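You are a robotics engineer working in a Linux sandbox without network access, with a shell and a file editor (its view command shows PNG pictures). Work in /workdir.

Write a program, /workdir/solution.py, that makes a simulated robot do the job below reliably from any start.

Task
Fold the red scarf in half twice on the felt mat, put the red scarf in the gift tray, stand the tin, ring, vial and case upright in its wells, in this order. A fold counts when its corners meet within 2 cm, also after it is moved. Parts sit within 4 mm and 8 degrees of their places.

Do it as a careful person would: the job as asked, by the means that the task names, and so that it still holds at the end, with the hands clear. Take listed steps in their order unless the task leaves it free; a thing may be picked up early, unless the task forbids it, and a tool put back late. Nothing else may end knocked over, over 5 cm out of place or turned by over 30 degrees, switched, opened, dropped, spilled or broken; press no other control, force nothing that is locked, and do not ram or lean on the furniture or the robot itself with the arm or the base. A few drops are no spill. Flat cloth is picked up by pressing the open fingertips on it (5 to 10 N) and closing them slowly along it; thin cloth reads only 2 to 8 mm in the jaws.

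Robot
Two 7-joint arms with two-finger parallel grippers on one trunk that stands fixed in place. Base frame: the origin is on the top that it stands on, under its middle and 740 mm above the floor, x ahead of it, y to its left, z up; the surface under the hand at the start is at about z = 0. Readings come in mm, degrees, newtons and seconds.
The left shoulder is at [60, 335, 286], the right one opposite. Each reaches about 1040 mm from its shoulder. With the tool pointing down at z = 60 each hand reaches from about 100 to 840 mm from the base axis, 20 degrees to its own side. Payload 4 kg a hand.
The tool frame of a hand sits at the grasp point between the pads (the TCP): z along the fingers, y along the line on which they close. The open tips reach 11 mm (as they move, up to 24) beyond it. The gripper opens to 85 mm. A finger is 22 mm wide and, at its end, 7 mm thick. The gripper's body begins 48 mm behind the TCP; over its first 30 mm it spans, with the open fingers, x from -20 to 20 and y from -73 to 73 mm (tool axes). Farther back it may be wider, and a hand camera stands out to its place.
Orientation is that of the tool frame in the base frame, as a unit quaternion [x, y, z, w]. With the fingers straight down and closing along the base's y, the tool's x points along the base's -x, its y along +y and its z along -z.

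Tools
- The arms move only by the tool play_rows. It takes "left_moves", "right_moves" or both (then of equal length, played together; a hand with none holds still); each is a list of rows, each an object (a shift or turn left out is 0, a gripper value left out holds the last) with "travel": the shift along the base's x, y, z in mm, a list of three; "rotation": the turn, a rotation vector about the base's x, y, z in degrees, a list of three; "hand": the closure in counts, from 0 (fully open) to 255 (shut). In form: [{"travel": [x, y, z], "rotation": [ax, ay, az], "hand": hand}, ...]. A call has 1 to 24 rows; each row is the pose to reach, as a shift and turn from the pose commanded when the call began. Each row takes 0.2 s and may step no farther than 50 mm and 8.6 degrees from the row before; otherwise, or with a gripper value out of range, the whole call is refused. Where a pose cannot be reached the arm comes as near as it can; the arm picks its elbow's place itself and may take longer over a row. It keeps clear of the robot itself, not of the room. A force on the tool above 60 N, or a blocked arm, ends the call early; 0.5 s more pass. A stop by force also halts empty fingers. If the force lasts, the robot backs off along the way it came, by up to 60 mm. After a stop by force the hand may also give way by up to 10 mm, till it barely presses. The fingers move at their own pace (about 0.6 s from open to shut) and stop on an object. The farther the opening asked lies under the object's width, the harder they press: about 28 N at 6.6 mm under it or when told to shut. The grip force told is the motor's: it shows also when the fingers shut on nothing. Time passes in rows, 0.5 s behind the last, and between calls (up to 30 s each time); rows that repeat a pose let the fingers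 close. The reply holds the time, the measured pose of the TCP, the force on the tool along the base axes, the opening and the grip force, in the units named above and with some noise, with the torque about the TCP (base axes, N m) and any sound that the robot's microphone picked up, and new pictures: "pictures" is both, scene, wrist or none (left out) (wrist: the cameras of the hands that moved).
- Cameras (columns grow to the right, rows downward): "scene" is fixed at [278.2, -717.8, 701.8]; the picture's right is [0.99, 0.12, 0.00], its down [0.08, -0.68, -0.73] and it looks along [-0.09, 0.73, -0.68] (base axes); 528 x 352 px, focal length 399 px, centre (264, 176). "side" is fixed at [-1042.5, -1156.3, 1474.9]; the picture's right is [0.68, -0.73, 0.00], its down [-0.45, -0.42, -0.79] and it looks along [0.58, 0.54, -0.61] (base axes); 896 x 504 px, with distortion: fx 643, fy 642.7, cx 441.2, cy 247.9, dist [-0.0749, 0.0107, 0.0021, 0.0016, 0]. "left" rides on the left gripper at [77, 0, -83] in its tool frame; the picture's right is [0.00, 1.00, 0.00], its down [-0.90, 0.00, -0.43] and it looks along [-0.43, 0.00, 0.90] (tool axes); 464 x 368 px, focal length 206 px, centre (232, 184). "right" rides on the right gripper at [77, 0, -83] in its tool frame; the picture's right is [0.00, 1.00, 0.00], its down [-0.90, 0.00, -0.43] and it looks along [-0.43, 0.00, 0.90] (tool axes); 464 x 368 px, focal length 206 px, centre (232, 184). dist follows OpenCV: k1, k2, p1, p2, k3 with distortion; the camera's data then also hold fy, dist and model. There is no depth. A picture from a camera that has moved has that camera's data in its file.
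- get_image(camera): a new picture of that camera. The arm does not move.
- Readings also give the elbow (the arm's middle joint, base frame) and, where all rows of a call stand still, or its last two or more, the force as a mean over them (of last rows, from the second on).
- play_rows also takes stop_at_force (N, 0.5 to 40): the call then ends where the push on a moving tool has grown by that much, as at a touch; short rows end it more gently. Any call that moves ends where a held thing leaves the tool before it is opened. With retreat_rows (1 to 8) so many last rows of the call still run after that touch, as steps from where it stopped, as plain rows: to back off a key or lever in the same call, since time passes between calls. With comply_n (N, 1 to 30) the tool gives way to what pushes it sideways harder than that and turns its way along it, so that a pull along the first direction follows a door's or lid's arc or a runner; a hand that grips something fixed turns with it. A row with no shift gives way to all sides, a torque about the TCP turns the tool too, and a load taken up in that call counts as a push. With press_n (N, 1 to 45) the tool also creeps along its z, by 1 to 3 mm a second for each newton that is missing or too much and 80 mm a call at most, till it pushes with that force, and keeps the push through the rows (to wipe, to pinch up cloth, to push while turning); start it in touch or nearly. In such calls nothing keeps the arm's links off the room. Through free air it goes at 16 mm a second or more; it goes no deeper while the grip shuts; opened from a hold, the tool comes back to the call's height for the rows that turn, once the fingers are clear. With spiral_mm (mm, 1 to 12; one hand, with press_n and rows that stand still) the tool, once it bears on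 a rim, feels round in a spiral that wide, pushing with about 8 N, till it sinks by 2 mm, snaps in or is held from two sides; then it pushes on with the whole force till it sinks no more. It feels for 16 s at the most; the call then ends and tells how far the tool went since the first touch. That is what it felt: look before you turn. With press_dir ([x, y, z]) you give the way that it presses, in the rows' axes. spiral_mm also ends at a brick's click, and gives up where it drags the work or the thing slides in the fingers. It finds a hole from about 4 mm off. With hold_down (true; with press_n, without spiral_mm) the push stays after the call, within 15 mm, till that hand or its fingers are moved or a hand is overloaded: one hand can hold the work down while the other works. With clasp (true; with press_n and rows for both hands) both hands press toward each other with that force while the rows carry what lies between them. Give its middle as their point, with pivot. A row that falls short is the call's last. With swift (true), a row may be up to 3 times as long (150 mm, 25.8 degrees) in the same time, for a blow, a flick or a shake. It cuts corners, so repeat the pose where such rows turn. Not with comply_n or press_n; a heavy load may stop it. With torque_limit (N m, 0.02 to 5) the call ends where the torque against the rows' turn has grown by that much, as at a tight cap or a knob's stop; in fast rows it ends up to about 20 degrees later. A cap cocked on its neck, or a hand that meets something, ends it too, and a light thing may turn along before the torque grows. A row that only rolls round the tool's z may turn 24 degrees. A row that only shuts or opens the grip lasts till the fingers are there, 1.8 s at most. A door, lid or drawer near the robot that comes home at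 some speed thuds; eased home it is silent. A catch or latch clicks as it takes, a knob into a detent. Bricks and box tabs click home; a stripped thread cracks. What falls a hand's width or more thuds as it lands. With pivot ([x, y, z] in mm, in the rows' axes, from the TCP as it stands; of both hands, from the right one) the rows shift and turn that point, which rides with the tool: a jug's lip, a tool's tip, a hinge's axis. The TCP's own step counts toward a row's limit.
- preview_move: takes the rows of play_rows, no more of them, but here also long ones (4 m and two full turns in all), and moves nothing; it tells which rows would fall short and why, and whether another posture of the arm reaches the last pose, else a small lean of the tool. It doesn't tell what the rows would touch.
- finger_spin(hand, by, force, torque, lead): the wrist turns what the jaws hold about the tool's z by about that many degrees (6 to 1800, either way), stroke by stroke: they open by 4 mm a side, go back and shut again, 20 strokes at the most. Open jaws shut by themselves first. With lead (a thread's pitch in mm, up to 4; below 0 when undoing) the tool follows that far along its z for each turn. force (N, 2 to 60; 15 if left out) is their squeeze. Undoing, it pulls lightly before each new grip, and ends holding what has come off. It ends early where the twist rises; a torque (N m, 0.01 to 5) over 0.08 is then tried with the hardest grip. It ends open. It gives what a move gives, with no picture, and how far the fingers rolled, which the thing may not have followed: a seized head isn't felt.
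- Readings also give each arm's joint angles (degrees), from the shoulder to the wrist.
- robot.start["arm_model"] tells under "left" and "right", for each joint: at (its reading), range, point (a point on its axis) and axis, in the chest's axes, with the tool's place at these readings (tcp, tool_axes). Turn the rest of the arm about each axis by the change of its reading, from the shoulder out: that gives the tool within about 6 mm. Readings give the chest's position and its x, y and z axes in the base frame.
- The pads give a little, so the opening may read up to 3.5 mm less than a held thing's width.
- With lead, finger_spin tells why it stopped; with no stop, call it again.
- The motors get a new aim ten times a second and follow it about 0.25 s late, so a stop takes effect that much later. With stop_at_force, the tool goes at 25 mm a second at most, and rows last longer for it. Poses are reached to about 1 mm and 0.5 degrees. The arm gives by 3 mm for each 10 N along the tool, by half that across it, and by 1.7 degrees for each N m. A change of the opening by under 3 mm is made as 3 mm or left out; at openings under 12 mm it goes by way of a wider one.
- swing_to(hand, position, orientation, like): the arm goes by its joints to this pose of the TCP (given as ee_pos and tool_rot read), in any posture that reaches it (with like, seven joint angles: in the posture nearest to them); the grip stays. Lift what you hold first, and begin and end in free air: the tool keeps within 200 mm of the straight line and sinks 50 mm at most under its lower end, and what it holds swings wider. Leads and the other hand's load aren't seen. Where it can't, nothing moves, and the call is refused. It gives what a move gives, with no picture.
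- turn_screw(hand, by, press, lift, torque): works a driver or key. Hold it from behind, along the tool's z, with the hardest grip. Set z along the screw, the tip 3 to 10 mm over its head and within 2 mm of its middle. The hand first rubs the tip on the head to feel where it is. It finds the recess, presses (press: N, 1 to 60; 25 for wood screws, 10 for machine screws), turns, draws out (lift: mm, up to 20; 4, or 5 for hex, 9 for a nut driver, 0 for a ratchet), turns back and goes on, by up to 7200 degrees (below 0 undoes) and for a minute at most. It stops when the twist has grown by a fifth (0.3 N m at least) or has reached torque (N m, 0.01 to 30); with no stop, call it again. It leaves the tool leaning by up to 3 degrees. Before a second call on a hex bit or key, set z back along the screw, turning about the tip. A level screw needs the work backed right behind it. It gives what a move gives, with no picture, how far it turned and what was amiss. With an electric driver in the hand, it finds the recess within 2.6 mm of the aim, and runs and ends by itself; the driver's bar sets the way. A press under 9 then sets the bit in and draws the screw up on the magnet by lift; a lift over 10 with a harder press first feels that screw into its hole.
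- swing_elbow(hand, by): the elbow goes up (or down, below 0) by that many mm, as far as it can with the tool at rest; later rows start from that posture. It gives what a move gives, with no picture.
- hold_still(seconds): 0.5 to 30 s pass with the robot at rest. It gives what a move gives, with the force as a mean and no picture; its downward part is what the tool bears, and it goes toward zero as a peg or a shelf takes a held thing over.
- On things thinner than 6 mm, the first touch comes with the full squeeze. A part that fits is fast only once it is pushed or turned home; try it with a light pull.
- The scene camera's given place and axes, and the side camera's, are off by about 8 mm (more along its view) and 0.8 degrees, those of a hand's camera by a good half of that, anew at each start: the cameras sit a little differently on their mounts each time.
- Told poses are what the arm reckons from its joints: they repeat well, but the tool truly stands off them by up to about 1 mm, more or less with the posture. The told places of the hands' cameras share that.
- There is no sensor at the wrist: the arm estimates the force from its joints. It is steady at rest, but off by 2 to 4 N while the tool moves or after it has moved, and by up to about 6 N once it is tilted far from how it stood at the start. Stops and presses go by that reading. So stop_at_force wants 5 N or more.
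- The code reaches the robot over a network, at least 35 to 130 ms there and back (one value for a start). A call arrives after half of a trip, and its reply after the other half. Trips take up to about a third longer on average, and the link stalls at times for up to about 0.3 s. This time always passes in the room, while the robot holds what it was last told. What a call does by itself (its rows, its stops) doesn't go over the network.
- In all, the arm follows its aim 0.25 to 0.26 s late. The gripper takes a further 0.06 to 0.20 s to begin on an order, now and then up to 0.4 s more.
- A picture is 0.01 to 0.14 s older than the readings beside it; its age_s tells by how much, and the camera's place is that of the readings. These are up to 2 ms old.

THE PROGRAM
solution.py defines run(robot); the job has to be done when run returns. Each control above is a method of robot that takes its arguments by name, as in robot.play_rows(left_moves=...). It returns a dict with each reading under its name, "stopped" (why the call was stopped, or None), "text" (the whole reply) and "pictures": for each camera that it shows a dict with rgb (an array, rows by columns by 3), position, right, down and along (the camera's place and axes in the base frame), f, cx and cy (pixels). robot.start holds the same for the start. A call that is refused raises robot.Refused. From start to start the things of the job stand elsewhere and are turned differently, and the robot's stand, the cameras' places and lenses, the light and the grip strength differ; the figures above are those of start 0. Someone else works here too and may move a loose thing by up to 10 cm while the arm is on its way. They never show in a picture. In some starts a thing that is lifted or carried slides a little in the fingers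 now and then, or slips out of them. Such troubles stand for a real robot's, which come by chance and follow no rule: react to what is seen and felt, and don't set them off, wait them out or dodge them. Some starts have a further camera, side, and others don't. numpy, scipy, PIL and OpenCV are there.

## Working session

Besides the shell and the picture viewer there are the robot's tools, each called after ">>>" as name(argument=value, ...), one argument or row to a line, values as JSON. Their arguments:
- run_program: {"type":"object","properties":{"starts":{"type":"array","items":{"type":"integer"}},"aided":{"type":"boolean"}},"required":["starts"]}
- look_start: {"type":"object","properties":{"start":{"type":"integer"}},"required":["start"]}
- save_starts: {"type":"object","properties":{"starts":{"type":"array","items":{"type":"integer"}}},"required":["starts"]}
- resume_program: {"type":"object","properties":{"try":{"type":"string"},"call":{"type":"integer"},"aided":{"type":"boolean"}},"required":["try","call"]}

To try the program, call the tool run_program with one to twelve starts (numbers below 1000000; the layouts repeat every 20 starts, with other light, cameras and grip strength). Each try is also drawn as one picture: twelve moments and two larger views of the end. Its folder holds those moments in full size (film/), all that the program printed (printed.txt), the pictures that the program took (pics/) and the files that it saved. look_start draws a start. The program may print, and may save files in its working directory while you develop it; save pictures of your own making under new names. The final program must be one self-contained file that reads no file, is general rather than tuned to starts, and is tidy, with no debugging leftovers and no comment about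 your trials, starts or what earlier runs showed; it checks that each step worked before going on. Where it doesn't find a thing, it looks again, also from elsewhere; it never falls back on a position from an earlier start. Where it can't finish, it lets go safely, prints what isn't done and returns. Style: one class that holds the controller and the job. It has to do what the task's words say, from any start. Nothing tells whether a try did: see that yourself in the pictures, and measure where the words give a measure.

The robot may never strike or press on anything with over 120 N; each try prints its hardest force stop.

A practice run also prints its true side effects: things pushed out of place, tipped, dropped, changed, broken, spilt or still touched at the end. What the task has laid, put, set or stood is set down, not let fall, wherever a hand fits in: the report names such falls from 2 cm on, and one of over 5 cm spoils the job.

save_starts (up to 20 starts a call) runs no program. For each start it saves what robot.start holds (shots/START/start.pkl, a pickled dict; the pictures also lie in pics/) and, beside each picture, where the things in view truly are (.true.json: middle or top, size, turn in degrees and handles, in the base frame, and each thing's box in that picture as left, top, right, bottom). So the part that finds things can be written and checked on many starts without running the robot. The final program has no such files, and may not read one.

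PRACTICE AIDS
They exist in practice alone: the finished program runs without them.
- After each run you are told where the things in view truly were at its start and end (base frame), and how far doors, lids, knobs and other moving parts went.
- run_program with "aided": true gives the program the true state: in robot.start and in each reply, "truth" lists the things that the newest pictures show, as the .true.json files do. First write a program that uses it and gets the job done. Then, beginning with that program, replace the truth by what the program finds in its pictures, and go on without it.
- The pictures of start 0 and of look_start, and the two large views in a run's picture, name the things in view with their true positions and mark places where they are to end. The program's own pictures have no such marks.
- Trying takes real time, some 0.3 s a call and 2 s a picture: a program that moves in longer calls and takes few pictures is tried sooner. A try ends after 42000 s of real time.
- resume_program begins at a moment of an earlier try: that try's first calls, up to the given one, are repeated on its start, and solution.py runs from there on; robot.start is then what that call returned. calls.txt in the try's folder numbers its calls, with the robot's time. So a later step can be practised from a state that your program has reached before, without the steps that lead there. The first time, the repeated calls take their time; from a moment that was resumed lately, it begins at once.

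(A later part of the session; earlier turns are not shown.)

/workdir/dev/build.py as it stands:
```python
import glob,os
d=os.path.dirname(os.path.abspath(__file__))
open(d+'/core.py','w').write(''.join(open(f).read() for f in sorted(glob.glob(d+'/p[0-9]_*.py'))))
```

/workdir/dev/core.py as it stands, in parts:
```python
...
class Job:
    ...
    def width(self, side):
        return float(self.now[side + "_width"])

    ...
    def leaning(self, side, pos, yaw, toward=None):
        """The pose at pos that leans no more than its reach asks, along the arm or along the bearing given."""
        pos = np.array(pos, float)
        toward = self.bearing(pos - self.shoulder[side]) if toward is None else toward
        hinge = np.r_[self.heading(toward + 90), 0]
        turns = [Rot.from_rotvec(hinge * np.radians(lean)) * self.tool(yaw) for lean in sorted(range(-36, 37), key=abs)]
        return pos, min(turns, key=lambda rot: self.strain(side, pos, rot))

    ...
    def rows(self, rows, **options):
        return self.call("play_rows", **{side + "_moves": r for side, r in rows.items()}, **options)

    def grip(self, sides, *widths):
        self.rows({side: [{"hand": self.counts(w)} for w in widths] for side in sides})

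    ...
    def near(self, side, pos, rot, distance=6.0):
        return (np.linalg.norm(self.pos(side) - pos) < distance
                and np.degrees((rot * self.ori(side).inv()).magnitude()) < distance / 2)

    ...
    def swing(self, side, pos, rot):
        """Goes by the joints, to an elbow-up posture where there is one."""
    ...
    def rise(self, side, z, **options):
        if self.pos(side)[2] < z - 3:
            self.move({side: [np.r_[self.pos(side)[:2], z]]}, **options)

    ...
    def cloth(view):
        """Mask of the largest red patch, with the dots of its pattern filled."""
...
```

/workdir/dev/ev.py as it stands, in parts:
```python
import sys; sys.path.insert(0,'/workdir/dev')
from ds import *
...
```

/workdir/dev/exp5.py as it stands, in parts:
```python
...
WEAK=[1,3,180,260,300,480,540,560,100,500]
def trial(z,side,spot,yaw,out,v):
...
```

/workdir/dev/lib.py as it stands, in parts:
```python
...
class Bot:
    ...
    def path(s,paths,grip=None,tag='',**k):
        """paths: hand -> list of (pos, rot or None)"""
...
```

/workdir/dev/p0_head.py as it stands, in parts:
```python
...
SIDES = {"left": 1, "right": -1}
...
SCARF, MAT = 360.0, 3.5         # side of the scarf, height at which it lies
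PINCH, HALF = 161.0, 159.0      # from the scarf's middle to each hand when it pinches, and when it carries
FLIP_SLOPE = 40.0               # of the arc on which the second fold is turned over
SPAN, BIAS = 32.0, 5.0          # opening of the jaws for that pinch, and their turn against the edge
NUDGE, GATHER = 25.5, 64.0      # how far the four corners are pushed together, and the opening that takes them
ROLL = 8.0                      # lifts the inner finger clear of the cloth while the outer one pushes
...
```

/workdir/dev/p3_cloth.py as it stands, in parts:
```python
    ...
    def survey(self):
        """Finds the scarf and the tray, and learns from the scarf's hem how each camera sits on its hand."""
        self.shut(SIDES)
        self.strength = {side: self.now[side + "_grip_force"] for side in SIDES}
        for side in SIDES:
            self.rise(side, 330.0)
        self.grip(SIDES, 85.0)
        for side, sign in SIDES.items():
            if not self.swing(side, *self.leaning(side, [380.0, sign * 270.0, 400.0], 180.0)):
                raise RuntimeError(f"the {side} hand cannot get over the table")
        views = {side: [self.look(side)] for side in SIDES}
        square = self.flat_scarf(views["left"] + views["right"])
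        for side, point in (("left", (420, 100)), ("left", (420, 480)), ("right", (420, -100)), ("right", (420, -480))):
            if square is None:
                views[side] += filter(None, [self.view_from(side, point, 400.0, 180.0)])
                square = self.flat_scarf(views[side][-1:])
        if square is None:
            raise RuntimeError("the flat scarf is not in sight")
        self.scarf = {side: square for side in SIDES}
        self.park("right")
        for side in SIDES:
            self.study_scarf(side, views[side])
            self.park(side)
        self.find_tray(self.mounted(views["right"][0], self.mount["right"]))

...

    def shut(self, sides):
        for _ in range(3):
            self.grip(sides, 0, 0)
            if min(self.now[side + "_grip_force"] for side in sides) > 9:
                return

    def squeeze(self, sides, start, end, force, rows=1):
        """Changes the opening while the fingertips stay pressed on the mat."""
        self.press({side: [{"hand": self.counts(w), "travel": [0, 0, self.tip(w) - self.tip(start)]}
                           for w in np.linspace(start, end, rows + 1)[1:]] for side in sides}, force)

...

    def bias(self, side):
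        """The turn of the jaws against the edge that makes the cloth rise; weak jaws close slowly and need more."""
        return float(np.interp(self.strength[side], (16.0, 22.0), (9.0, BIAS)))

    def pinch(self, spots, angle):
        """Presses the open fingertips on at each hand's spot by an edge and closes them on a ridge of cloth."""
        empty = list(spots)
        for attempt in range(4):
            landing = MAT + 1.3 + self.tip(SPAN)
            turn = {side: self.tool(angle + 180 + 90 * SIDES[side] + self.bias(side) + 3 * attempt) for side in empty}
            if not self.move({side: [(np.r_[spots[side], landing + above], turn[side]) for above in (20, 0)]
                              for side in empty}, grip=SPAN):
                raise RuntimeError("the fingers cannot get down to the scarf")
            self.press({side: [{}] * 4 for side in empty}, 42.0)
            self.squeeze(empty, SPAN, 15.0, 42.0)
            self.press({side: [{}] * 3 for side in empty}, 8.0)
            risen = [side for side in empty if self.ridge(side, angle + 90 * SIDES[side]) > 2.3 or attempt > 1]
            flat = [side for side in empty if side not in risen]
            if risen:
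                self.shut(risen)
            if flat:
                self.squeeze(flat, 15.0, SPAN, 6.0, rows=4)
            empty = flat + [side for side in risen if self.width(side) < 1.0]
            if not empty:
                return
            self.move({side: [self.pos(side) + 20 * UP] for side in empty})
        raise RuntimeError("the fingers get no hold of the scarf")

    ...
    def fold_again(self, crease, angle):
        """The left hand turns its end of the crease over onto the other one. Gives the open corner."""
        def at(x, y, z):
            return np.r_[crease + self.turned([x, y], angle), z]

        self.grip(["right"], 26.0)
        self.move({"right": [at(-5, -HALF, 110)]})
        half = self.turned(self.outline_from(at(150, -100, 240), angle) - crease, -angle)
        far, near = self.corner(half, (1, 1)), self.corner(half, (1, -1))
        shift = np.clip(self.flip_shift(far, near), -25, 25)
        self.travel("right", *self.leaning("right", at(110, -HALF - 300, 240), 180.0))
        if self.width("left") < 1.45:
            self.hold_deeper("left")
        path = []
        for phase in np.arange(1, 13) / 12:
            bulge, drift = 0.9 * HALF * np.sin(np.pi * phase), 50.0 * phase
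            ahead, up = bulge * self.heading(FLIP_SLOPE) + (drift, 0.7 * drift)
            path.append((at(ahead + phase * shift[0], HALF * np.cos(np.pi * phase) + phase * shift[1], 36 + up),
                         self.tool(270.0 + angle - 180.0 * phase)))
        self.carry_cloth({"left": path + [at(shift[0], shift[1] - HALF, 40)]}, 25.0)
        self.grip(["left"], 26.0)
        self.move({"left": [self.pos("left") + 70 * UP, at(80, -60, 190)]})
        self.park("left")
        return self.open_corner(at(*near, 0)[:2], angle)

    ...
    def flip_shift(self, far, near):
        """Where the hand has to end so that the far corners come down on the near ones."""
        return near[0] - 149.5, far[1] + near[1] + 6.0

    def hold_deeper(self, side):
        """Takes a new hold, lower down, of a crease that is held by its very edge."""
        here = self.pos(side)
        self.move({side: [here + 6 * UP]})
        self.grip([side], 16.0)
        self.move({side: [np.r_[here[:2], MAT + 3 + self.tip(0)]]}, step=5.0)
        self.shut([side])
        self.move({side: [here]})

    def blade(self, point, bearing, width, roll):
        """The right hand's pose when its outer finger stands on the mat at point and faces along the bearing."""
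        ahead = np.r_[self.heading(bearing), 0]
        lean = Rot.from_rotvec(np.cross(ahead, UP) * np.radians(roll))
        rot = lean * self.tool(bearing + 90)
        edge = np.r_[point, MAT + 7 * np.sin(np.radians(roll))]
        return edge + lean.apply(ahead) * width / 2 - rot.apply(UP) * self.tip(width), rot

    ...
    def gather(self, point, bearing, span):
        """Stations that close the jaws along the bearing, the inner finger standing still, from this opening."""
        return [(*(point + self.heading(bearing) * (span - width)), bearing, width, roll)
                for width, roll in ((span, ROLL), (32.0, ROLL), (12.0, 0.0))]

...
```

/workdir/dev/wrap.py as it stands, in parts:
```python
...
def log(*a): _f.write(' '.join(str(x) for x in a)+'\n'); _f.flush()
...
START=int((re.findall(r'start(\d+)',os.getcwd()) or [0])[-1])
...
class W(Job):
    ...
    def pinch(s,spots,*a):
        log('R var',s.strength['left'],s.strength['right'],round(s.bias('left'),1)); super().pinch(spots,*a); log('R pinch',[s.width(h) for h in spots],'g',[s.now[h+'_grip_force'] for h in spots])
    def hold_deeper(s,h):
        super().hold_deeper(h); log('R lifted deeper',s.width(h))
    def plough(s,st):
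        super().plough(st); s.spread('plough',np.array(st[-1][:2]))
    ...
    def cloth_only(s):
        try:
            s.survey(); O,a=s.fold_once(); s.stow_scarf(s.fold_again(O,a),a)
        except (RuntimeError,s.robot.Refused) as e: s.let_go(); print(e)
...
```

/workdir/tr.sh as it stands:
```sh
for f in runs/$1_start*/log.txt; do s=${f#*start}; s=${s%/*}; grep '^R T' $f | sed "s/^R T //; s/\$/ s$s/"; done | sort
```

>>> run_program(
  starts=[1,3,180,260,300,540],
)

```text
start 1: the program ran to its end; ended at 60 s after 35 calls; force stops 0; side effects: none; picture: runs/053_start1/film.png
truly, at the start (base frame, mm): red scarf middle [400.0, 353.0, 3.0], its own corners [[220.0, 533.0, 3.0], [220.0, 173.0, 3.0], [580.0, 173.0, 3.0], [580.0, 533.0, 3.0]], 100% lying open; felt mat top [460.0, 373.0, 3.0], turned 90.0 degrees; gift tray top [292.0, -37.0, 4.0], turned 90.0 degrees; hair pin tin middle [217.0, -318.0, 13.0], turned 50.0 degrees; wooden scarf ring middle [302.0, -301.0, 13.0], turned -33.0 degrees; glitter vial middle [503.0, -315.0, 21.0], turned 85.0 degrees; brooch case middle [396.0, -309.0, 15.0], turned -169.0 degrees; small wicker basket middle [566.0, -109.0, 20.0], turned -74.0 degrees; hair stick pattern card middle [619.0, -645.0, 133.0], turned -90.0 degrees; gift tray middle [292.0, -77.0, 15.0], turned -90.0 degrees; bare hair stick middle [232.0, -446.0, 22.0], turned -90.0 degrees; bare hair stick middle [232.0, -484.0, 22.0], turned -90.0 degrees; bare hair stick middle [232.0, -522.0, 22.0], turned -90.0 degrees; stick rest middle [210.0, -485.0, 11.0], turned -90.0 degrees
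truly, at the end (base frame, mm): red scarf middle [403.0, 356.0, 4.0], its own corners [[231.0, 537.0, 3.0], [233.0, 176.0, 3.0], [577.0, 184.0, 3.0], [580.0, 521.0, 3.0]], 96% lying open; felt mat top [460.0, 373.0, 3.0], turned 90.0 degrees; gift tray top [292.0, -37.0, 4.0], turned 90.0 degrees; hair pin tin middle [217.0, -318.0, 13.0], turned 50.0 degrees; wooden scarf ring middle [302.0, -301.0, 13.0], turned -33.0 degrees; glitter vial middle [503.0, -315.0, 21.0], turned 85.0 degrees; brooch case middle [396.0, -309.0, 15.0], turned -169.0 degrees; gift tray middle [292.0, -77.0, 15.0], turned -90.0 degrees; small wicker basket middle [566.0, -109.0, 20.0], turned -74.0 degrees; bare hair stick middle [232.0, -446.0, 22.0], turned -90.0 degrees

start 3: the program ran to its end; ended at 69 s after 35 calls; force stops 0; side effects: none; picture: runs/053_start3/film.png
truly, at the start (base frame, mm): red scarf middle [400.0, 353.0, 3.0], its own corners [[220.0, 533.0, 3.0], [220.0, 173.0, 3.0], [580.0, 173.0, 3.0], [580.0, 533.0, 3.0]], 100% lying open; felt mat top [460.0, 373.0, 3.0], turned 90.0 degrees; gift tray top [292.0, -37.0, 4.0], turned 90.0 degrees; hair pin tin middle [21.0, -241.0, 13.0], turned 1.0 degrees; wooden scarf ring middle [322.0, -288.0, 13.0], turned 91.0 degrees; glitter vial middle [374.0, -270.0, 21.0], turned -58.0 degrees; brooch case middle [108.0, -138.0, 15.0], turned 102.0 degrees; small wicker basket middle [523.0, -125.0, 20.0], turned -90.0 degrees; gift tray middle [292.0, -77.0, 15.0], turned -90.0 degrees; bare hair stick middle [232.0, -446.0, 22.0], turned -90.0 degrees
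truly, at the end (base frame, mm): red scarf middle [406.0, 353.0, 5.0], its own corners [[237.0, 532.0, 3.0], [246.0, 173.0, 3.0], [573.0, 184.0, 3.0], [587.0, 508.0, 3.0]], 92% lying open; felt mat top [460.0, 373.0, 3.0], turned 90.0 degrees; gift tray top [292.0, -37.0, 4.0], turned 90.0 degrees; hair pin tin middle [21.0, -241.0, 13.0], turned 1.0 degrees; wooden scarf ring middle [322.0, -288.0, 13.0], turned 91.0 degrees; glitter vial middle [374.0, -270.0, 21.0], turned -58.0 degrees; brooch case middle [108.0, -138.0, 15.0], turned 102.0 degrees; gift tray middle [292.0, -77.0, 15.0], turned -90.0 degrees; small wicker basket middle [523.0, -125.0, 20.0], turned -90.0 degrees; bare hair stick middle [232.0, -446.0, 22.0], turned -90.0 degrees

start 180: the program ran to its end; ended at 65 s after 35 calls; force stops 0; side effects: none; picture: runs/053_start180/film.png
truly, at the start (base frame, mm): red scarf middle [400.0, 353.0, 3.0], its own corners [[220.0, 533.0, 3.0], [220.0, 173.0, 3.0], [580.0, 173.0, 3.0], [580.0, 533.0, 3.0]], 100% lying open; felt mat top [460.0, 373.0, 3.0], turned 90.0 degrees; gift tray top [292.0, -38.0, 4.0], turned 90.0 degrees; hair pin tin middle [81.0, -224.0, 13.0], turned -163.0 degrees; wooden scarf ring middle [187.0, -309.0, 13.0], turned 4.0 degrees; glitter vial middle [101.0, -143.0, 21.0], turned -26.0 degrees; brooch case middle [392.0, -306.0, 15.0], turned -133.0 degrees; small wicker basket middle [504.0, -79.0, 20.0], turned -91.0 degrees; gift tray middle [292.0, -78.0, 15.0], turned -90.0 degrees
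truly, at the end (base frame, mm): red scarf middle [409.0, 351.0, 5.0], its own corners [[241.0, 531.0, 3.0], [248.0, 171.0, 3.0], [575.0, 180.0, 3.0], [589.0, 507.0, 3.0]], 92% lying open; felt mat top [460.0, 373.0, 3.0], turned 90.0 degrees; gift tray top [292.0, -38.0, 4.0], turned 90.0 degrees; hair pin tin middle [81.0, -224.0, 13.0], turned -163.0 degrees; wooden scarf ring middle [187.0, -309.0, 13.0], turned 4.0 degrees; glitter vial middle [101.0, -143.0, 21.0], turned -26.0 degrees; brooch case middle [392.0, -306.0, 15.0], turned -133.0 degrees; gift tray middle [292.0, -78.0, 15.0], turned -90.0 degrees; small wicker basket middle [504.0, -79.0, 20.0], turned -91.0 degrees; bare hair stick middle [232.0, -447.0, 22.0], turned -90.0 degrees

start 260: the program ran to its end; ended at 67 s after 35 calls; force stops 0; side effects: none; picture: runs/053_start260/film.png
truly, at the start (base frame, mm): red scarf middle [400.0, 353.0, 3.0], its own corners [[220.0, 533.0, 3.0], [220.0, 173.0, 3.0], [580.0, 173.0, 3.0], [580.0, 533.0, 3.0]], 100% lying open; felt mat top [460.0, 373.0, 3.0], turned 90.0 degrees; gift tray top [292.0, -37.0, 4.0], turned 90.0 degrees; hair pin tin middle [81.0, -224.0, 13.0], turned -163.0 degrees; wooden scarf ring middle [187.0, -309.0, 13.0], turned 4.0 degrees; glitter vial middle [101.0, -143.0, 21.0], turned -26.0 degrees; brooch case middle [392.0, -306.0, 15.0], turned -133.0 degrees; small wicker basket middle [504.0, -78.0, 20.0], turned -91.0 degrees; gift tray middle [292.0, -77.0, 15.0], turned -90.0 degrees; bare hair stick middle [232.0, -446.0, 22.0], turned -90.0 degrees
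truly, at the end (base frame, mm): red scarf middle [412.0, 352.0, 5.0], its own corners [[246.0, 533.0, 3.0], [252.0, 173.0, 3.0], [578.0, 185.0, 3.0], [592.0, 502.0, 3.0]], 90% lying open; felt mat top [460.0, 373.0, 3.0], turned 90.0 degrees; gift tray top [292.0, -37.0, 4.0], turned 90.0 degrees; hair pin tin middle [81.0, -224.0, 13.0], turned -163.0 degrees; wooden scarf ring middle [187.0, -309.0, 13.0], turned 4.0 degrees; glitter vial middle [101.0, -143.0, 21.0], turned -26.0 degrees; brooch case middle [392.0, -306.0, 15.0], turned -133.0 degrees; gift tray middle [292.0, -77.0, 15.0], turned -90.0 degrees; small wicker basket middle [504.0, -78.0, 20.0], turned -91.0 degrees; bare hair stick middle [232.0, -446.0, 22.0], turned -90.0 degrees

start 300: the program ran to its end; ended at 63 s after 35 calls; force stops 0; side effects: none; picture: runs/053_start300/film.png
truly, at the start (base frame, mm): red scarf middle [400.0, 353.0, 3.0], its own corners [[220.0, 533.0, 3.0], [220.0, 173.0, 3.0], [580.0, 173.0, 3.0], [580.0, 533.0, 3.0]], 100% lying open; felt mat top [460.0, 373.0, 3.0], turned 90.0 degrees; gift tray top [292.0, -38.0, 4.0], turned 90.0 degrees; hair pin tin middle [81.0, -224.0, 13.0], turned -163.0 degrees; wooden scarf ring middle [187.0, -309.0, 13.0], turned 4.0 degrees; glitter vial middle [101.0, -143.0, 21.0], turned -26.0 degrees; brooch case middle [392.0, -306.0, 15.0], turned -133.0 degrees; small wicker basket middle [504.0, -79.0, 20.0], turned -91.0 degrees; gift tray middle [292.0, -78.0, 15.0], turned -90.0 degrees; bare hair stick middle [232.0, -447.0, 22.0], turned -90.0 degrees
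truly, at the end (base frame, mm): red scarf middle [410.0, 352.0, 5.0], its own corners [[245.0, 535.0, 3.0], [248.0, 175.0, 3.0], [573.0, 180.0, 3.0], [590.0, 505.0, 3.0]], 90% lying open; felt mat top [460.0, 373.0, 3.0], turned 90.0 degrees; gift tray top [292.0, -38.0, 4.0], turned 90.0 degrees; hair pin tin middle [81.0, -224.0, 13.0], turned -163.0 degrees; wooden scarf ring middle [187.0, -309.0, 13.0], turned 4.0 degrees; glitter vial middle [101.0, -143.0, 21.0], turned -26.0 degrees; brooch case middle [392.0, -306.0, 15.0], turned -133.0 degrees; gift tray middle [292.0, -78.0, 15.0], turned -90.0 degrees; small wicker basket middle [504.0, -79.0, 20.0], turned -91.0 degrees; bare hair stick middle [232.0, -447.0, 22.0], turned -90.0 degrees

start 540: the program ran to its end; ended at 66 s after 35 calls; force stops 0; side effects: none; picture: runs/053_start540/film.png
truly, at the start (base frame, mm): red scarf middle [400.0, 353.0, 3.0], its own corners [[220.0, 533.0, 3.0], [220.0, 173.0, 3.0], [580.0, 173.0, 3.0], [580.0, 533.0, 3.0]], 100% lying open; felt mat top [460.0, 373.0, 3.0], turned 90.0 degrees; gift tray top [292.0, -37.0, 4.0], turned 90.0 degrees; hair pin tin middle [81.0, -224.0, 13.0], turned -163.0 degrees; wooden scarf ring middle [187.0, -309.0, 13.0], turned 4.0 degrees; glitter vial middle [101.0, -143.0, 21.0], turned -26.0 degrees; brooch case middle [392.0, -306.0, 15.0], turned -133.0 degrees; small wicker basket middle [504.0, -78.0, 20.0], turned -91.0 degrees; gift tray middle [292.0, -77.0, 15.0], turned -90.0 degrees; bare hair stick middle [232.0, -446.0, 22.0], turned -90.0 degrees; bare hair stick middle [232.0, -484.0, 22.0], turned -90.0 degrees
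truly, at the end (base frame, mm): red scarf middle [411.0, 350.0, 4.0], its own corners [[241.0, 532.0, 3.0], [248.0, 172.0, 3.0], [577.0, 179.0, 3.0], [596.0, 502.0, 3.0]], 93% lying open; felt mat top [460.0, 373.0, 3.0], turned 90.0 degrees; gift tray top [292.0, -37.0, 4.0], turned 90.0 degrees; hair pin tin middle [81.0, -224.0, 13.0], turned -163.0 degrees; wooden scarf ring middle [187.0, -309.0, 13.0], turned 4.0 degrees; glitter vial middle [101.0, -143.0, 21.0], turned -26.0 degrees; brooch case middle [392.0, -306.0, 15.0], turned -133.0 degrees; gift tray middle [292.0, -77.0, 15.0], turned -90.0 degrees; small wicker basket middle [504.0, -78.0, 20.0], turned -91.0 degrees; bare hair stick middle [232.0, -446.0, 22.0], turned -90.0 degrees
```

```bash
cd /workdir && sh tr.sh 053
```

```text
F16 l 0 w 32.3 16.0 ridge 1.4 shut 0.0 17 s3
F16 l 0 w 32.4 16.3 ridge 1.4 shut 0.0 16 s300
F16 l 90 w 33.1 17.3 ridge 7.5 shut 1.4 22 s180
F16 r -90 w 32.9 16.1 ridge 4.5 shut 1.7 22 s1
F16 r -90 w 33.3 16.5 ridge -0.3 shut 0.0 16 s540
F16 r -90 w 34.1 15.6 ridge 0.8 shut 0.0 16 s260
F24 l 0 w 33.5 16.9 ridge 3.1 shut 0.0 18 s180
F24 l 90 w 32.9 17.5 ridge 5.6 shut 1.7 22 s1
F24 l 90 w 34.1 17.2 ridge 8.6 shut 1.6 20 s260
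F24 l 90 w 34.3 17.2 ridge 6.5 shut 1.7 20 s540
F24 r -90 w 33.2 14.8 ridge 1.2 shut 0.0 17 s3
F24 r -90 w 34.4 16.3 ridge -0.3 shut 0.0 16 s300
F32 l 0 w 34.8 18.0 ridge 6.6 shut 1.7 21 s1
F32 l 0 w 35.2 17.2 ridge 2.2 shut 0.0 16 s260
F32 l 0 w 35.3 18.2 ridge 18.4 shut 0.0 16 s540
F32 l 90 w 34.0 7.6 ridge 6.5 shut 1.5 21 s3
F32 l 90 w 34.8 18.4 ridge 11.0 shut 1.6 20 s300
F32 r -90 w 35.3 17.6 ridge 0.7 shut 0.0 17 s180
```

```bash
cd /workdir
cat >> dev/exp5.py <<'E'
def pair(robot,order):
    z=W(robot); c=np.array([400.,353.])
    for side,s in SIDES.items():
        z.rise(side,330.); z.swing(side,*z.leaning(side,[380.,353+s*(161 if s>0 else 400),250.],180.))
    for side,v in order:
        s=SIDES[side]
        trial(z,side,c+(v.get('dx',0),s*v.get('y',161)),180+90*s+v.get('bias',5.),90*s,v)
E
cat > solution.py <<'E'
import sys; sys.path.insert(0,'/workdir/dev')
from exp5 import *
def run(robot):
    k=WEAK.index(START); t=[3.,-3.][k%2]
    pair(robot,[('left',dict(n='F24',F=24.)),('right',dict(n=f'F24t{t}',F=24.,tilt=t))])
E
```

```text
(no output)
```

>>> run_program(
  starts=[3,180,260,300,540,560],
  aided=true,
)

```text
start 3: the program ran to its end; ended at 46 s after 24 calls; force stops 0; side effects: none; picture: runs/054_start3/film.png
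truly, at the start (base frame, mm): red scarf middle [400.0, 353.0, 3.0], its own corners [[220.0, 533.0, 3.0], [220.0, 173.0, 3.0], [580.0, 173.0, 3.0], [580.0, 533.0, 3.0]], 100% lying open; felt mat top [460.0, 373.0, 3.0], turned 90.0 degrees; gift tray top [292.0, -37.0, 4.0], turned 90.0 degrees; hair pin tin middle [21.0, -241.0, 13.0], turned 1.0 degrees; wooden scarf ring middle [322.0, -288.0, 13.0], turned 91.0 degrees; glitter vial middle [374.0, -270.0, 21.0], turned -58.0 degrees; brooch case middle [108.0, -138.0, 15.0], turned 102.0 degrees; small wicker basket middle [523.0, -125.0, 20.0], turned -90.0 degrees; gift tray middle [292.0, -77.0, 15.0], turned -90.0 degrees; bare hair stick middle [232.0, -446.0, 22.0], turned -90.0 degrees
truly, at the end (base frame, mm): red scarf middle [401.0, 357.0, 4.0], its own corners [[229.0, 536.0, 3.0], [233.0, 176.0, 3.0], [569.0, 176.0, 3.0], [572.0, 536.0, 3.0]], 98% lying open; felt mat top [460.0, 373.0, 3.0], turned 90.0 degrees; gift tray top [292.0, -37.0, 4.0], turned 90.0 degrees; hair pin tin middle [21.0, -241.0, 13.0], turned 1.0 degrees; wooden scarf ring middle [322.0, -288.0, 13.0], turned 91.0 degrees; glitter vial middle [374.0, -270.0, 21.0], turned -58.0 degrees; brooch case middle [108.0, -138.0, 15.0], turned 102.0 degrees; folded teal t-shirt middle [345.0, 768.0, 31.0], turned -89.0 degrees; folded teal t-shirt middle [355.0, 772.0, 10.0], turned -91.0 degrees; gift tray middle [292.0, -77.0, 15.0], turned -90.0 degrees; small wicker basket middle [523.0, -125.0, 20.0], turned -90.0 degrees; wicker basket middle [645.0, 843.0, 45.0], turned -90.0 degrees; teal t-shirt middle [648.0, 852.0, 40.0], its own corners (two of the hem, then the upper outer ends) [[569.0, 847.0, 9.0], [641.0,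 856.0, 9.0], [697.0, 754.0, 9.0], [593.0, 929.0, 9.0]], the middle of its top edge [732.0, 830.0, 13.0], 20% lying open

start 180: the program ran to its end; ended at 50 s after 24 calls; force stops 0; side effects: none; picture: runs/054_start180/film.png
truly, at the start (base frame, mm): red scarf middle [400.0, 353.0, 3.0], its own corners [[220.0, 533.0, 3.0], [220.0, 173.0, 3.0], [580.0, 173.0, 3.0], [580.0, 533.0, 3.0]], 100% lying open; felt mat top [460.0, 373.0, 3.0], turned 90.0 degrees; gift tray top [292.0, -38.0, 4.0], turned 90.0 degrees; hair pin tin middle [81.0, -224.0, 13.0], turned -163.0 degrees; wooden scarf ring middle [187.0, -309.0, 13.0], turned 4.0 degrees; glitter vial middle [101.0, -143.0, 21.0], turned -26.0 degrees; brooch case middle [392.0, -306.0, 15.0], turned -133.0 degrees; small wicker basket middle [504.0, -79.0, 20.0], turned -91.0 degrees; gift tray middle [292.0, -78.0, 15.0], turned -90.0 degrees
truly, at the end (base frame, mm): red scarf middle [402.0, 355.0, 4.0], its own corners [[230.0, 534.0, 3.0], [237.0, 174.0, 3.0], [569.0, 174.0, 3.0], [571.0, 534.0, 3.0]], 96% lying open; felt mat top [460.0, 373.0, 3.0], turned 90.0 degrees; gift tray top [292.0, -38.0, 4.0], turned 90.0 degrees; hair pin tin middle [81.0, -224.0, 13.0], turned -163.0 degrees; wooden scarf ring middle [187.0, -309.0, 13.0], turned 4.0 degrees; glitter vial middle [101.0, -143.0, 21.0], turned -26.0 degrees; brooch case middle [392.0, -306.0, 15.0], turned -133.0 degrees; folded teal t-shirt middle [345.0, 768.0, 31.0], turned -89.0 degrees; folded teal t-shirt middle [355.0, 772.0, 10.0], turned -91.0 degrees; small wicker basket middle [504.0, -79.0, 20.0], turned -91.0 degrees; gift tray middle [292.0, -78.0, 15.0], turned -90.0 degrees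; wicker basket middle [645.0, 842.0, 45.0], turned -90.0 degrees; teal t-shirt middle [648.0, 852.0, 40.0], its own corners (two of the hem, then the upper outer ends) [[569.0, 847.0, 9.0], [641.0, 856.0, 9.0], [697.0, 753.0, 9.0], [593.0, 929.0, 9.0]], the middle of its top edge [732.0, 829.0, 13.0], 20% lying open

start 260: the program ran to its end; ended at 48 s after 24 calls; force stops 0; side effects: none; picture: runs/054_start260/film.png
truly, at the start (base frame, mm): red scarf middle [400.0, 353.0, 3.0], its own corners [[220.0, 533.0, 3.0], [220.0, 173.0, 3.0], [580.0, 173.0, 3.0], [580.0, 533.0, 3.0]], 100% lying open; felt mat top [460.0, 373.0, 3.0], turned 90.0 degrees; gift tray top [292.0, -37.0, 4.0], turned 90.0 degrees; hair pin tin middle [81.0, -224.0, 13.0], turned -163.0 degrees; wooden scarf ring middle [187.0, -309.0, 13.0], turned 4.0 degrees; glitter vial middle [101.0, -143.0, 21.0], turned -26.0 degrees; brooch case middle [392.0, -306.0, 15.0], turned -133.0 degrees; small wicker basket middle [504.0, -78.0, 20.0], turned -91.0 degrees; gift tray middle [292.0, -77.0, 15.0], turned -90.0 degrees; bare hair stick middle [232.0, -446.0, 22.0], turned -90.0 degrees
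truly, at the end (base frame, mm): red scarf middle [401.0, 359.0, 4.0], its own corners [[231.0, 540.0, 3.0], [237.0, 180.0, 3.0], [562.0, 175.0, 3.0], [572.0, 535.0, 3.0]], 94% lying open; felt mat top [460.0, 373.0, 3.0], turned 90.0 degrees; gift tray top [292.0, -37.0, 4.0], turned 90.0 degrees; hair pin tin middle [81.0, -224.0, 13.0], turned -163.0 degrees; wooden scarf ring middle [187.0, -309.0, 13.0], turned 4.0 degrees; glitter vial middle [101.0, -143.0, 21.0], turned -26.0 degrees; brooch case middle [392.0, -306.0, 15.0], turned -133.0 degrees; folded teal t-shirt middle [345.0, 768.0, 31.0], turned -89.0 degrees; folded teal t-shirt middle [355.0, 772.0, 10.0], turned -91.0 degrees; small wicker basket middle [504.0, -78.0, 20.0], turned -91.0 degrees; gift tray middle [292.0, -77.0, 15.0], turned -90.0 degrees; wicker basket middle [645.0, 843.0, 45.0], turned -90.0 degrees; teal t-shirt middle [648.0, 852.0, 40.0], its own corners (two of the hem, then the upper outer ends) [[569.0, 847.0, 9.0], [641.0, 856.0, 9.0], [697.0, 754.0, 9.0], [593.0, 929.0, 9.0]], the middle of its top edge [732.0, 830.0, 13.0], 20% lying open

start 300: the program ran to its end; ended at 46 s after 24 calls; force stops 0; side effects: none; picture: runs/054_start300/film.png
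truly, at the start (base frame, mm): red scarf middle [400.0, 353.0, 3.0], its own corners [[220.0, 533.0, 3.0], [220.0, 173.0, 3.0], [580.0, 173.0, 3.0], [580.0, 533.0, 3.0]], 100% lying open; felt mat top [460.0, 373.0, 3.0], turned 90.0 degrees; gift tray top [292.0, -38.0, 4.0], turned 90.0 degrees; hair pin tin middle [81.0, -224.0, 13.0], turned -163.0 degrees; wooden scarf ring middle [187.0, -309.0, 13.0], turned 4.0 degrees; glitter vial middle [101.0, -143.0, 21.0], turned -26.0 degrees; brooch case middle [392.0, -306.0, 15.0], turned -133.0 degrees; small wicker basket middle [504.0, -79.0, 20.0], turned -91.0 degrees; gift tray middle [292.0, -78.0, 15.0], turned -90.0 degrees; bare hair stick middle [232.0, -447.0, 22.0], turned -90.0 degrees
truly, at the end (base frame, mm): red scarf middle [402.0, 352.0, 4.0], its own corners [[227.0, 530.0, 3.0], [238.0, 170.0, 3.0], [568.0, 170.0, 3.0], [576.0, 530.0, 3.0]], 96% lying open; felt mat top [460.0, 373.0, 3.0], turned 90.0 degrees; gift tray top [292.0, -38.0, 4.0], turned 90.0 degrees; hair pin tin middle [81.0, -224.0, 13.0], turned -163.0 degrees; wooden scarf ring middle [187.0, -309.0, 13.0], turned 4.0 degrees; glitter vial middle [101.0, -143.0, 21.0], turned -26.0 degrees; brooch case middle [392.0, -306.0, 15.0], turned -133.0 degrees; folded teal t-shirt middle [345.0, 768.0, 31.0], turned -89.0 degrees; folded teal t-shirt middle [355.0, 772.0, 10.0], turned -91.0 degrees; small wicker basket middle [504.0, -79.0, 20.0], turned -91.0 degrees; gift tray middle [292.0, -78.0, 15.0], turned -90.0 degrees; wicker basket middle [645.0, 842.0, 45.0], turned -90.0 degrees; teal t-shirt middle [648.0, 852.0, 40.0], its own corners (two of the hem, then the upper outer ends) [[569.0, 847.0, 9.0], [641.0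, 856.0, 9.0], [697.0, 753.0, 9.0], [593.0, 929.0, 9.0]], the middle of its top edge [732.0, 829.0, 13.0], 20% lying open

start 540: the program ran to its end; ended at 49 s after 24 calls; force stops 0; side effects: none; picture: runs/054_start540/film.png
truly, at the start (base frame, mm): red scarf middle [400.0, 353.0, 3.0], its own corners [[220.0, 533.0, 3.0], [220.0, 173.0, 3.0], [580.0, 173.0, 3.0], [580.0, 533.0, 3.0]], 100% lying open; felt mat top [460.0, 373.0, 3.0], turned 90.0 degrees; gift tray top [292.0, -37.0, 4.0], turned 90.0 degrees; hair pin tin middle [81.0, -224.0, 13.0], turned -163.0 degrees; wooden scarf ring middle [187.0, -309.0, 13.0], turned 4.0 degrees; glitter vial middle [101.0, -143.0, 21.0], turned -26.0 degrees; brooch case middle [392.0, -306.0, 15.0], turned -133.0 degrees; small wicker basket middle [504.0, -78.0, 20.0], turned -91.0 degrees; gift tray middle [292.0, -77.0, 15.0], turned -90.0 degrees; bare hair stick middle [232.0, -446.0, 22.0], turned -90.0 degrees; bare hair stick middle [232.0, -484.0, 22.0], turned -90.0 degrees
truly, at the end (base frame, mm): red scarf middle [399.0, 357.0, 4.0], its own corners [[230.0, 536.0, 3.0], [234.0, 176.0, 3.0], [566.0, 177.0, 3.0], [563.0, 538.0, 3.0]], 94% lying open; felt mat top [460.0, 373.0, 3.0], turned 90.0 degrees; gift tray top [292.0, -37.0, 4.0], turned 90.0 degrees; hair pin tin middle [81.0, -224.0, 13.0], turned -163.0 degrees; wooden scarf ring middle [187.0, -309.0, 13.0], turned 4.0 degrees; glitter vial middle [101.0, -143.0, 21.0], turned -26.0 degrees; brooch case middle [392.0, -306.0, 15.0], turned -133.0 degrees; folded teal t-shirt middle [345.0, 768.0, 31.0], turned -89.0 degrees; folded teal t-shirt middle [355.0, 772.0, 10.0], turned -91.0 degrees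; small wicker basket middle [504.0, -78.0, 20.0], turned -91.0 degrees; gift tray middle [292.0, -77.0, 15.0], turned -90.0 degrees; wicker basket middle [645.0, 843.0, 45.0], turned -90.0 degrees; teal t-shirt middle [648.0, 852.0, 40.0], its own corners (two of the hem, then the upper outer ends) [[569.0, 847.0, 9.0], [641.0, 856.0, 9.0], [697.0, 754.0, 9.0], [593.0, 929.0, 9.0]], the middle of its top edge [732.0, 830.0, 13.0], 20% lying open

start 560: the program ran to its end; ended at 51 s after 24 calls; force stops 0; side effects: none; picture: runs/054_start560/film.png
truly, at the start (base frame, mm): red scarf middle [400.0, 353.0, 3.0], its own corners [[220.0, 533.0, 3.0], [220.0, 173.0, 3.0], [580.0, 173.0, 3.0], [580.0, 533.0, 3.0]], 100% lying open; felt mat top [460.0, 373.0, 3.0], turned 90.0 degrees; gift tray top [292.0, -38.0, 4.0], turned 90.0 degrees; hair pin tin middle [81.0, -224.0, 13.0], turned -163.0 degrees; wooden scarf ring middle [187.0, -309.0, 13.0], turned 4.0 degrees; glitter vial middle [101.0, -143.0, 21.0], turned -26.0 degrees; brooch case middle [392.0, -306.0, 15.0], turned -133.0 degrees; small wicker basket middle [504.0, -79.0, 20.0], turned -91.0 degrees; gift tray middle [292.0, -78.0, 15.0], turned -90.0 degrees; bare hair stick middle [232.0, -447.0, 22.0], turned -90.0 degrees
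truly, at the end (base frame, mm): red scarf middle [400.0, 351.0, 4.0], its own corners [[234.0, 532.0, 3.0], [237.0, 172.0, 3.0], [562.0, 167.0, 3.0], [568.0, 527.0, 3.0]], 94% lying open; felt mat top [460.0, 373.0, 3.0], turned 90.0 degrees; gift tray top [292.0, -38.0, 4.0], turned 90.0 degrees; hair pin tin middle [81.0, -224.0, 13.0], turned -163.0 degrees; wooden scarf ring middle [187.0, -309.0, 13.0], turned 4.0 degrees; glitter vial middle [101.0, -143.0, 21.0], turned -26.0 degrees; brooch case middle [392.0, -306.0, 15.0], turned -133.0 degrees; folded teal t-shirt middle [345.0, 768.0, 31.0], turned -89.0 degrees; folded teal t-shirt middle [355.0, 772.0, 10.0], turned -91.0 degrees; small wicker basket middle [504.0, -79.0, 20.0], turned -91.0 degrees; gift tray middle [292.0, -78.0, 15.0], turned -90.0 degrees; wicker basket middle [645.0, 842.0, 45.0], turned -90.0 degrees
```

```bash
cd /workdir && sh tr.sh 054; grep -E 'trial|squeeze' runs/054_start260/log.txt | sed 's/ q\[[^]]*\]//g' | cut -c1-170
```

```text
F24 l 90 w 33.1 17.6 ridge 8.7 shut 1.4 22 s180
F24 l 90 w 33.6 16.3 ridge 7.2 shut 1.6 19 s300
F24 l 90 w 33.6 9.9 ridge 4.7 shut 1.5 21 s3
F24 l 90 w 33.7 17.2 ridge 7.1 shut 1.5 21 s560
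F24 l 90 w 34.0 15.5 ridge 3.7 shut 1.7 20 s540
F24 l 90 w 34.5 16.8 ridge 8.2 shut 1.6 20 s260
F24t-3.0 r -90 w 33.7 16.5 ridge 19.8 shut 1.5 21 s560
F24t-3.0 r -90 w 34.0 13.6 ridge 4.7 shut 1.5 21 s3
F24t-3.0 r -90 w 34.5 16.8 ridge 15.6 shut 1.6 20 s260
F24t3.0 r -90 w 33.6 16.8 ridge 6.6 shut 1.6 20 s300
F24t3.0 r -90 w 33.7 16.8 ridge 9.9 shut 1.7 19 s540
F24t3.0 r -90 w 34.6 16.9 ridge 4.5 shut 6.1 2 s180
[5 trial ] r5 t=21.8 l[400.3,514.4,87.6] F[0,2,0] w32.4 g0
[6 trial ] r2 t=22.9 l[400.7,514.0,27.6] F[-1,0,5] w32.4 g0
[7 trial ] r5 t=24.3 l[401.4,514.1,27.2] F[-3,-1,25] w34.5 g4
[8 squeeze ] r6 t=25.6 l[400.7,514.7,28.4] F[-3,-2,24] w16.8 g4 S[[229,539,3],[220,179,3],[580,177,3],[572,537,3]] top16 op1.0
[9 trial ] r6 t=26.9 l[400.5,514.6,28.5] F[-1,0,8] w15.2 g2 S[[229,539,3],[220,179,3],[580,178,3],[570,538,3]] top17 op1.0
[11 squeeze ] r5 t=29.0 l[399.3,514.4,28.3] F[-2,1,9] w5.2 g1 S[[234,541,3],[220,182,3],[580,181,3],[563,541,3]] top18 op0.99
[12 trial ] r5 t=30.0 l[399.5,514.4,28.2] F[-2,1,9] w1.6 g20 S[[239,548,3],[221,188,3],[578,184,3],[560,544,3]] top19 op0.97
[13 trial ] r7 t=31.5 l[399.2,514.5,28.4] F[0,0,1] w19.6 g0 S[[234,547,3],[221,187,3],[577,183,3],[567,543,3]] top17 op0.98
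[14 trial ] r4 t=32.9 l[399.7,514.0,117.4] F[0,1,0] w19.6 g0 S[[234,547,3],[221,187,3],[577,183,3],[566,543,3]] top18 op0.98
[15 trial ] r3 t=35.9 r[400.0,194.1,87.4] F[2,2,0] w32.4 g0
[16 trial ] r3 t=36.9 r[399.6,193.0,28.2] F[1,3,0] w32.4 g0 S[[234,547,3],[221,187,3],[577,183,3],[566,543,3]] top18 op0.99
[17 trial ] r7 t=38.9 r[400.5,193.1,26.8] F[-2,-7,24] w34.5 g4
[18 squeeze ] r4 t=39.8 r[399.6,195.8,28.1] F[-2,0,23] w16.8 g5 S[[232,545,3],[230,185,3],[569,181,3],[569,541,3]] top19 op0.97
[19 trial ] r4 t=41.0 r[398.9,195.8,28.2] F[0,5,8] w15.2 g2 S[[232,545,3],[230,185,3],[568,180,3],[569,540,3]] top19 op0.97
[21 squeeze ] r9 t=44.0 r[400.2,194.9,28.0] F[2,4,8] w3.2 g0 S[[231,538,3],[243,178,3],[560,174,3],[572,534,3]] top19 op0.94
[22 trial ] r5 t=45.0 r[399.7,194.8,28.1] F[2,4,9] w1.6 g20 S[[231,538,3],[244,178,3],[560,174,3],[572,534,3]] top19 op0.94
[23 trial ] r8 t=46.6 r[399.7,194.7,28.4] F[3,3,2] w19.6 g0 S[[231,540,3],[237,180,3],[562,175,3],[572,535,3]] top18 op0.94
[24 trial ] r3 t=48.0 r[399.8,192.5,114.4] F[2,3,-1] w19.6 g0
```

```bash
cd /workdir
python3 - <<'E'
p='/workdir/dev/p3_cloth.py'; s=open(p).read()
def rep(a,b):
    global s
    assert a in s,a
    s=s.replace(a,b)
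a=s.index("    def shut(self"); b=s.index("    def squeeze(self")
s=s[:a]+'''    def shut(self, sides):
        """Shuts the jaws on cloth. Jaws that stall on the mat are eased off it until they bite."""
        self.grip(sides, 0)
        for _ in range(4):
            sides = [side for side in sides if self.now[side + "_grip_force"] < 0.7 * self.strength[side]]
            if sides:
                self.rows({side: [{"travel": [0, 0, 2.0], "hand": 255}] * 4 for side in sides})

'''+s[b:]
rep("        self.shut(SIDES)\n","        self.grip(SIDES, 0, 0)\n")
a=s.index("    def bias(self"); b=s.index("    def pinch(self")
s=s[:a]+s[b:]
rep("self.bias(side) + 3 * attempt","BIAS + 2 * attempt")
rep('''        empty = list(spots)
''','''        empty = list(spots)
        force = float(np.clip(1.45 * np.mean(list(self.strength.values())), 22, 42))    # more would slow the jaws
''')
rep("empty}, 42.0)","empty}, force)"); rep("15.0, 42.0)","15.0, force)")
rep('''                self.shut(risen)
''','''                self.squeeze(risen, 15.0, 4.5, 8.0)
                self.shut(risen)
''')
a=s.index("    def hold_deeper"); b=s.index("    def blade")
s=s[:a]+s[b:]
rep('''        if self.width("left") < 1.45:
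            self.hold_deeper("left")
''','')
rep("        return near[0] - 149.5, far[1] + near[1] + 6.0\n","""        ahead, aside = near[0] - far[0] + 2.5, far[1] + near[1] + 4.5
        return 0.8 * ahead, 0.8 * (aside - ahead)
""")
rep("(12.0, 0.0))]","(12.0, 0.0), (6.0, 0.0))]")
open(p,'w').write(s)
p='/workdir/dev/p0_head.py'; s=open(p).read()
rep("PINCH, HALF = 161.0, 159.0","PINCH, HALF = 164.5, 162.0"); rep("NUDGE, GATHER = 25.5","NUDGE, GATHER = 38.0")
open(p,'w').write(s)
p='/workdir/dev/wrap.py'; s=open(p).read()
rep(",round(s.bias('left'),1))",")"); rep("    def hold_deeper(s,h):\n        super().hold_deeper(h); log('R lifted deeper',s.width(h))\n","")
open(p,'w').write(s)
E
python3 dev/build.py; cat > solution.py <<'E'
import sys; sys.path.insert(0,'/workdir/dev')
from wrap import *
def run(robot):
    W(robot).cloth_only()
E
```

```text
(no output)
```

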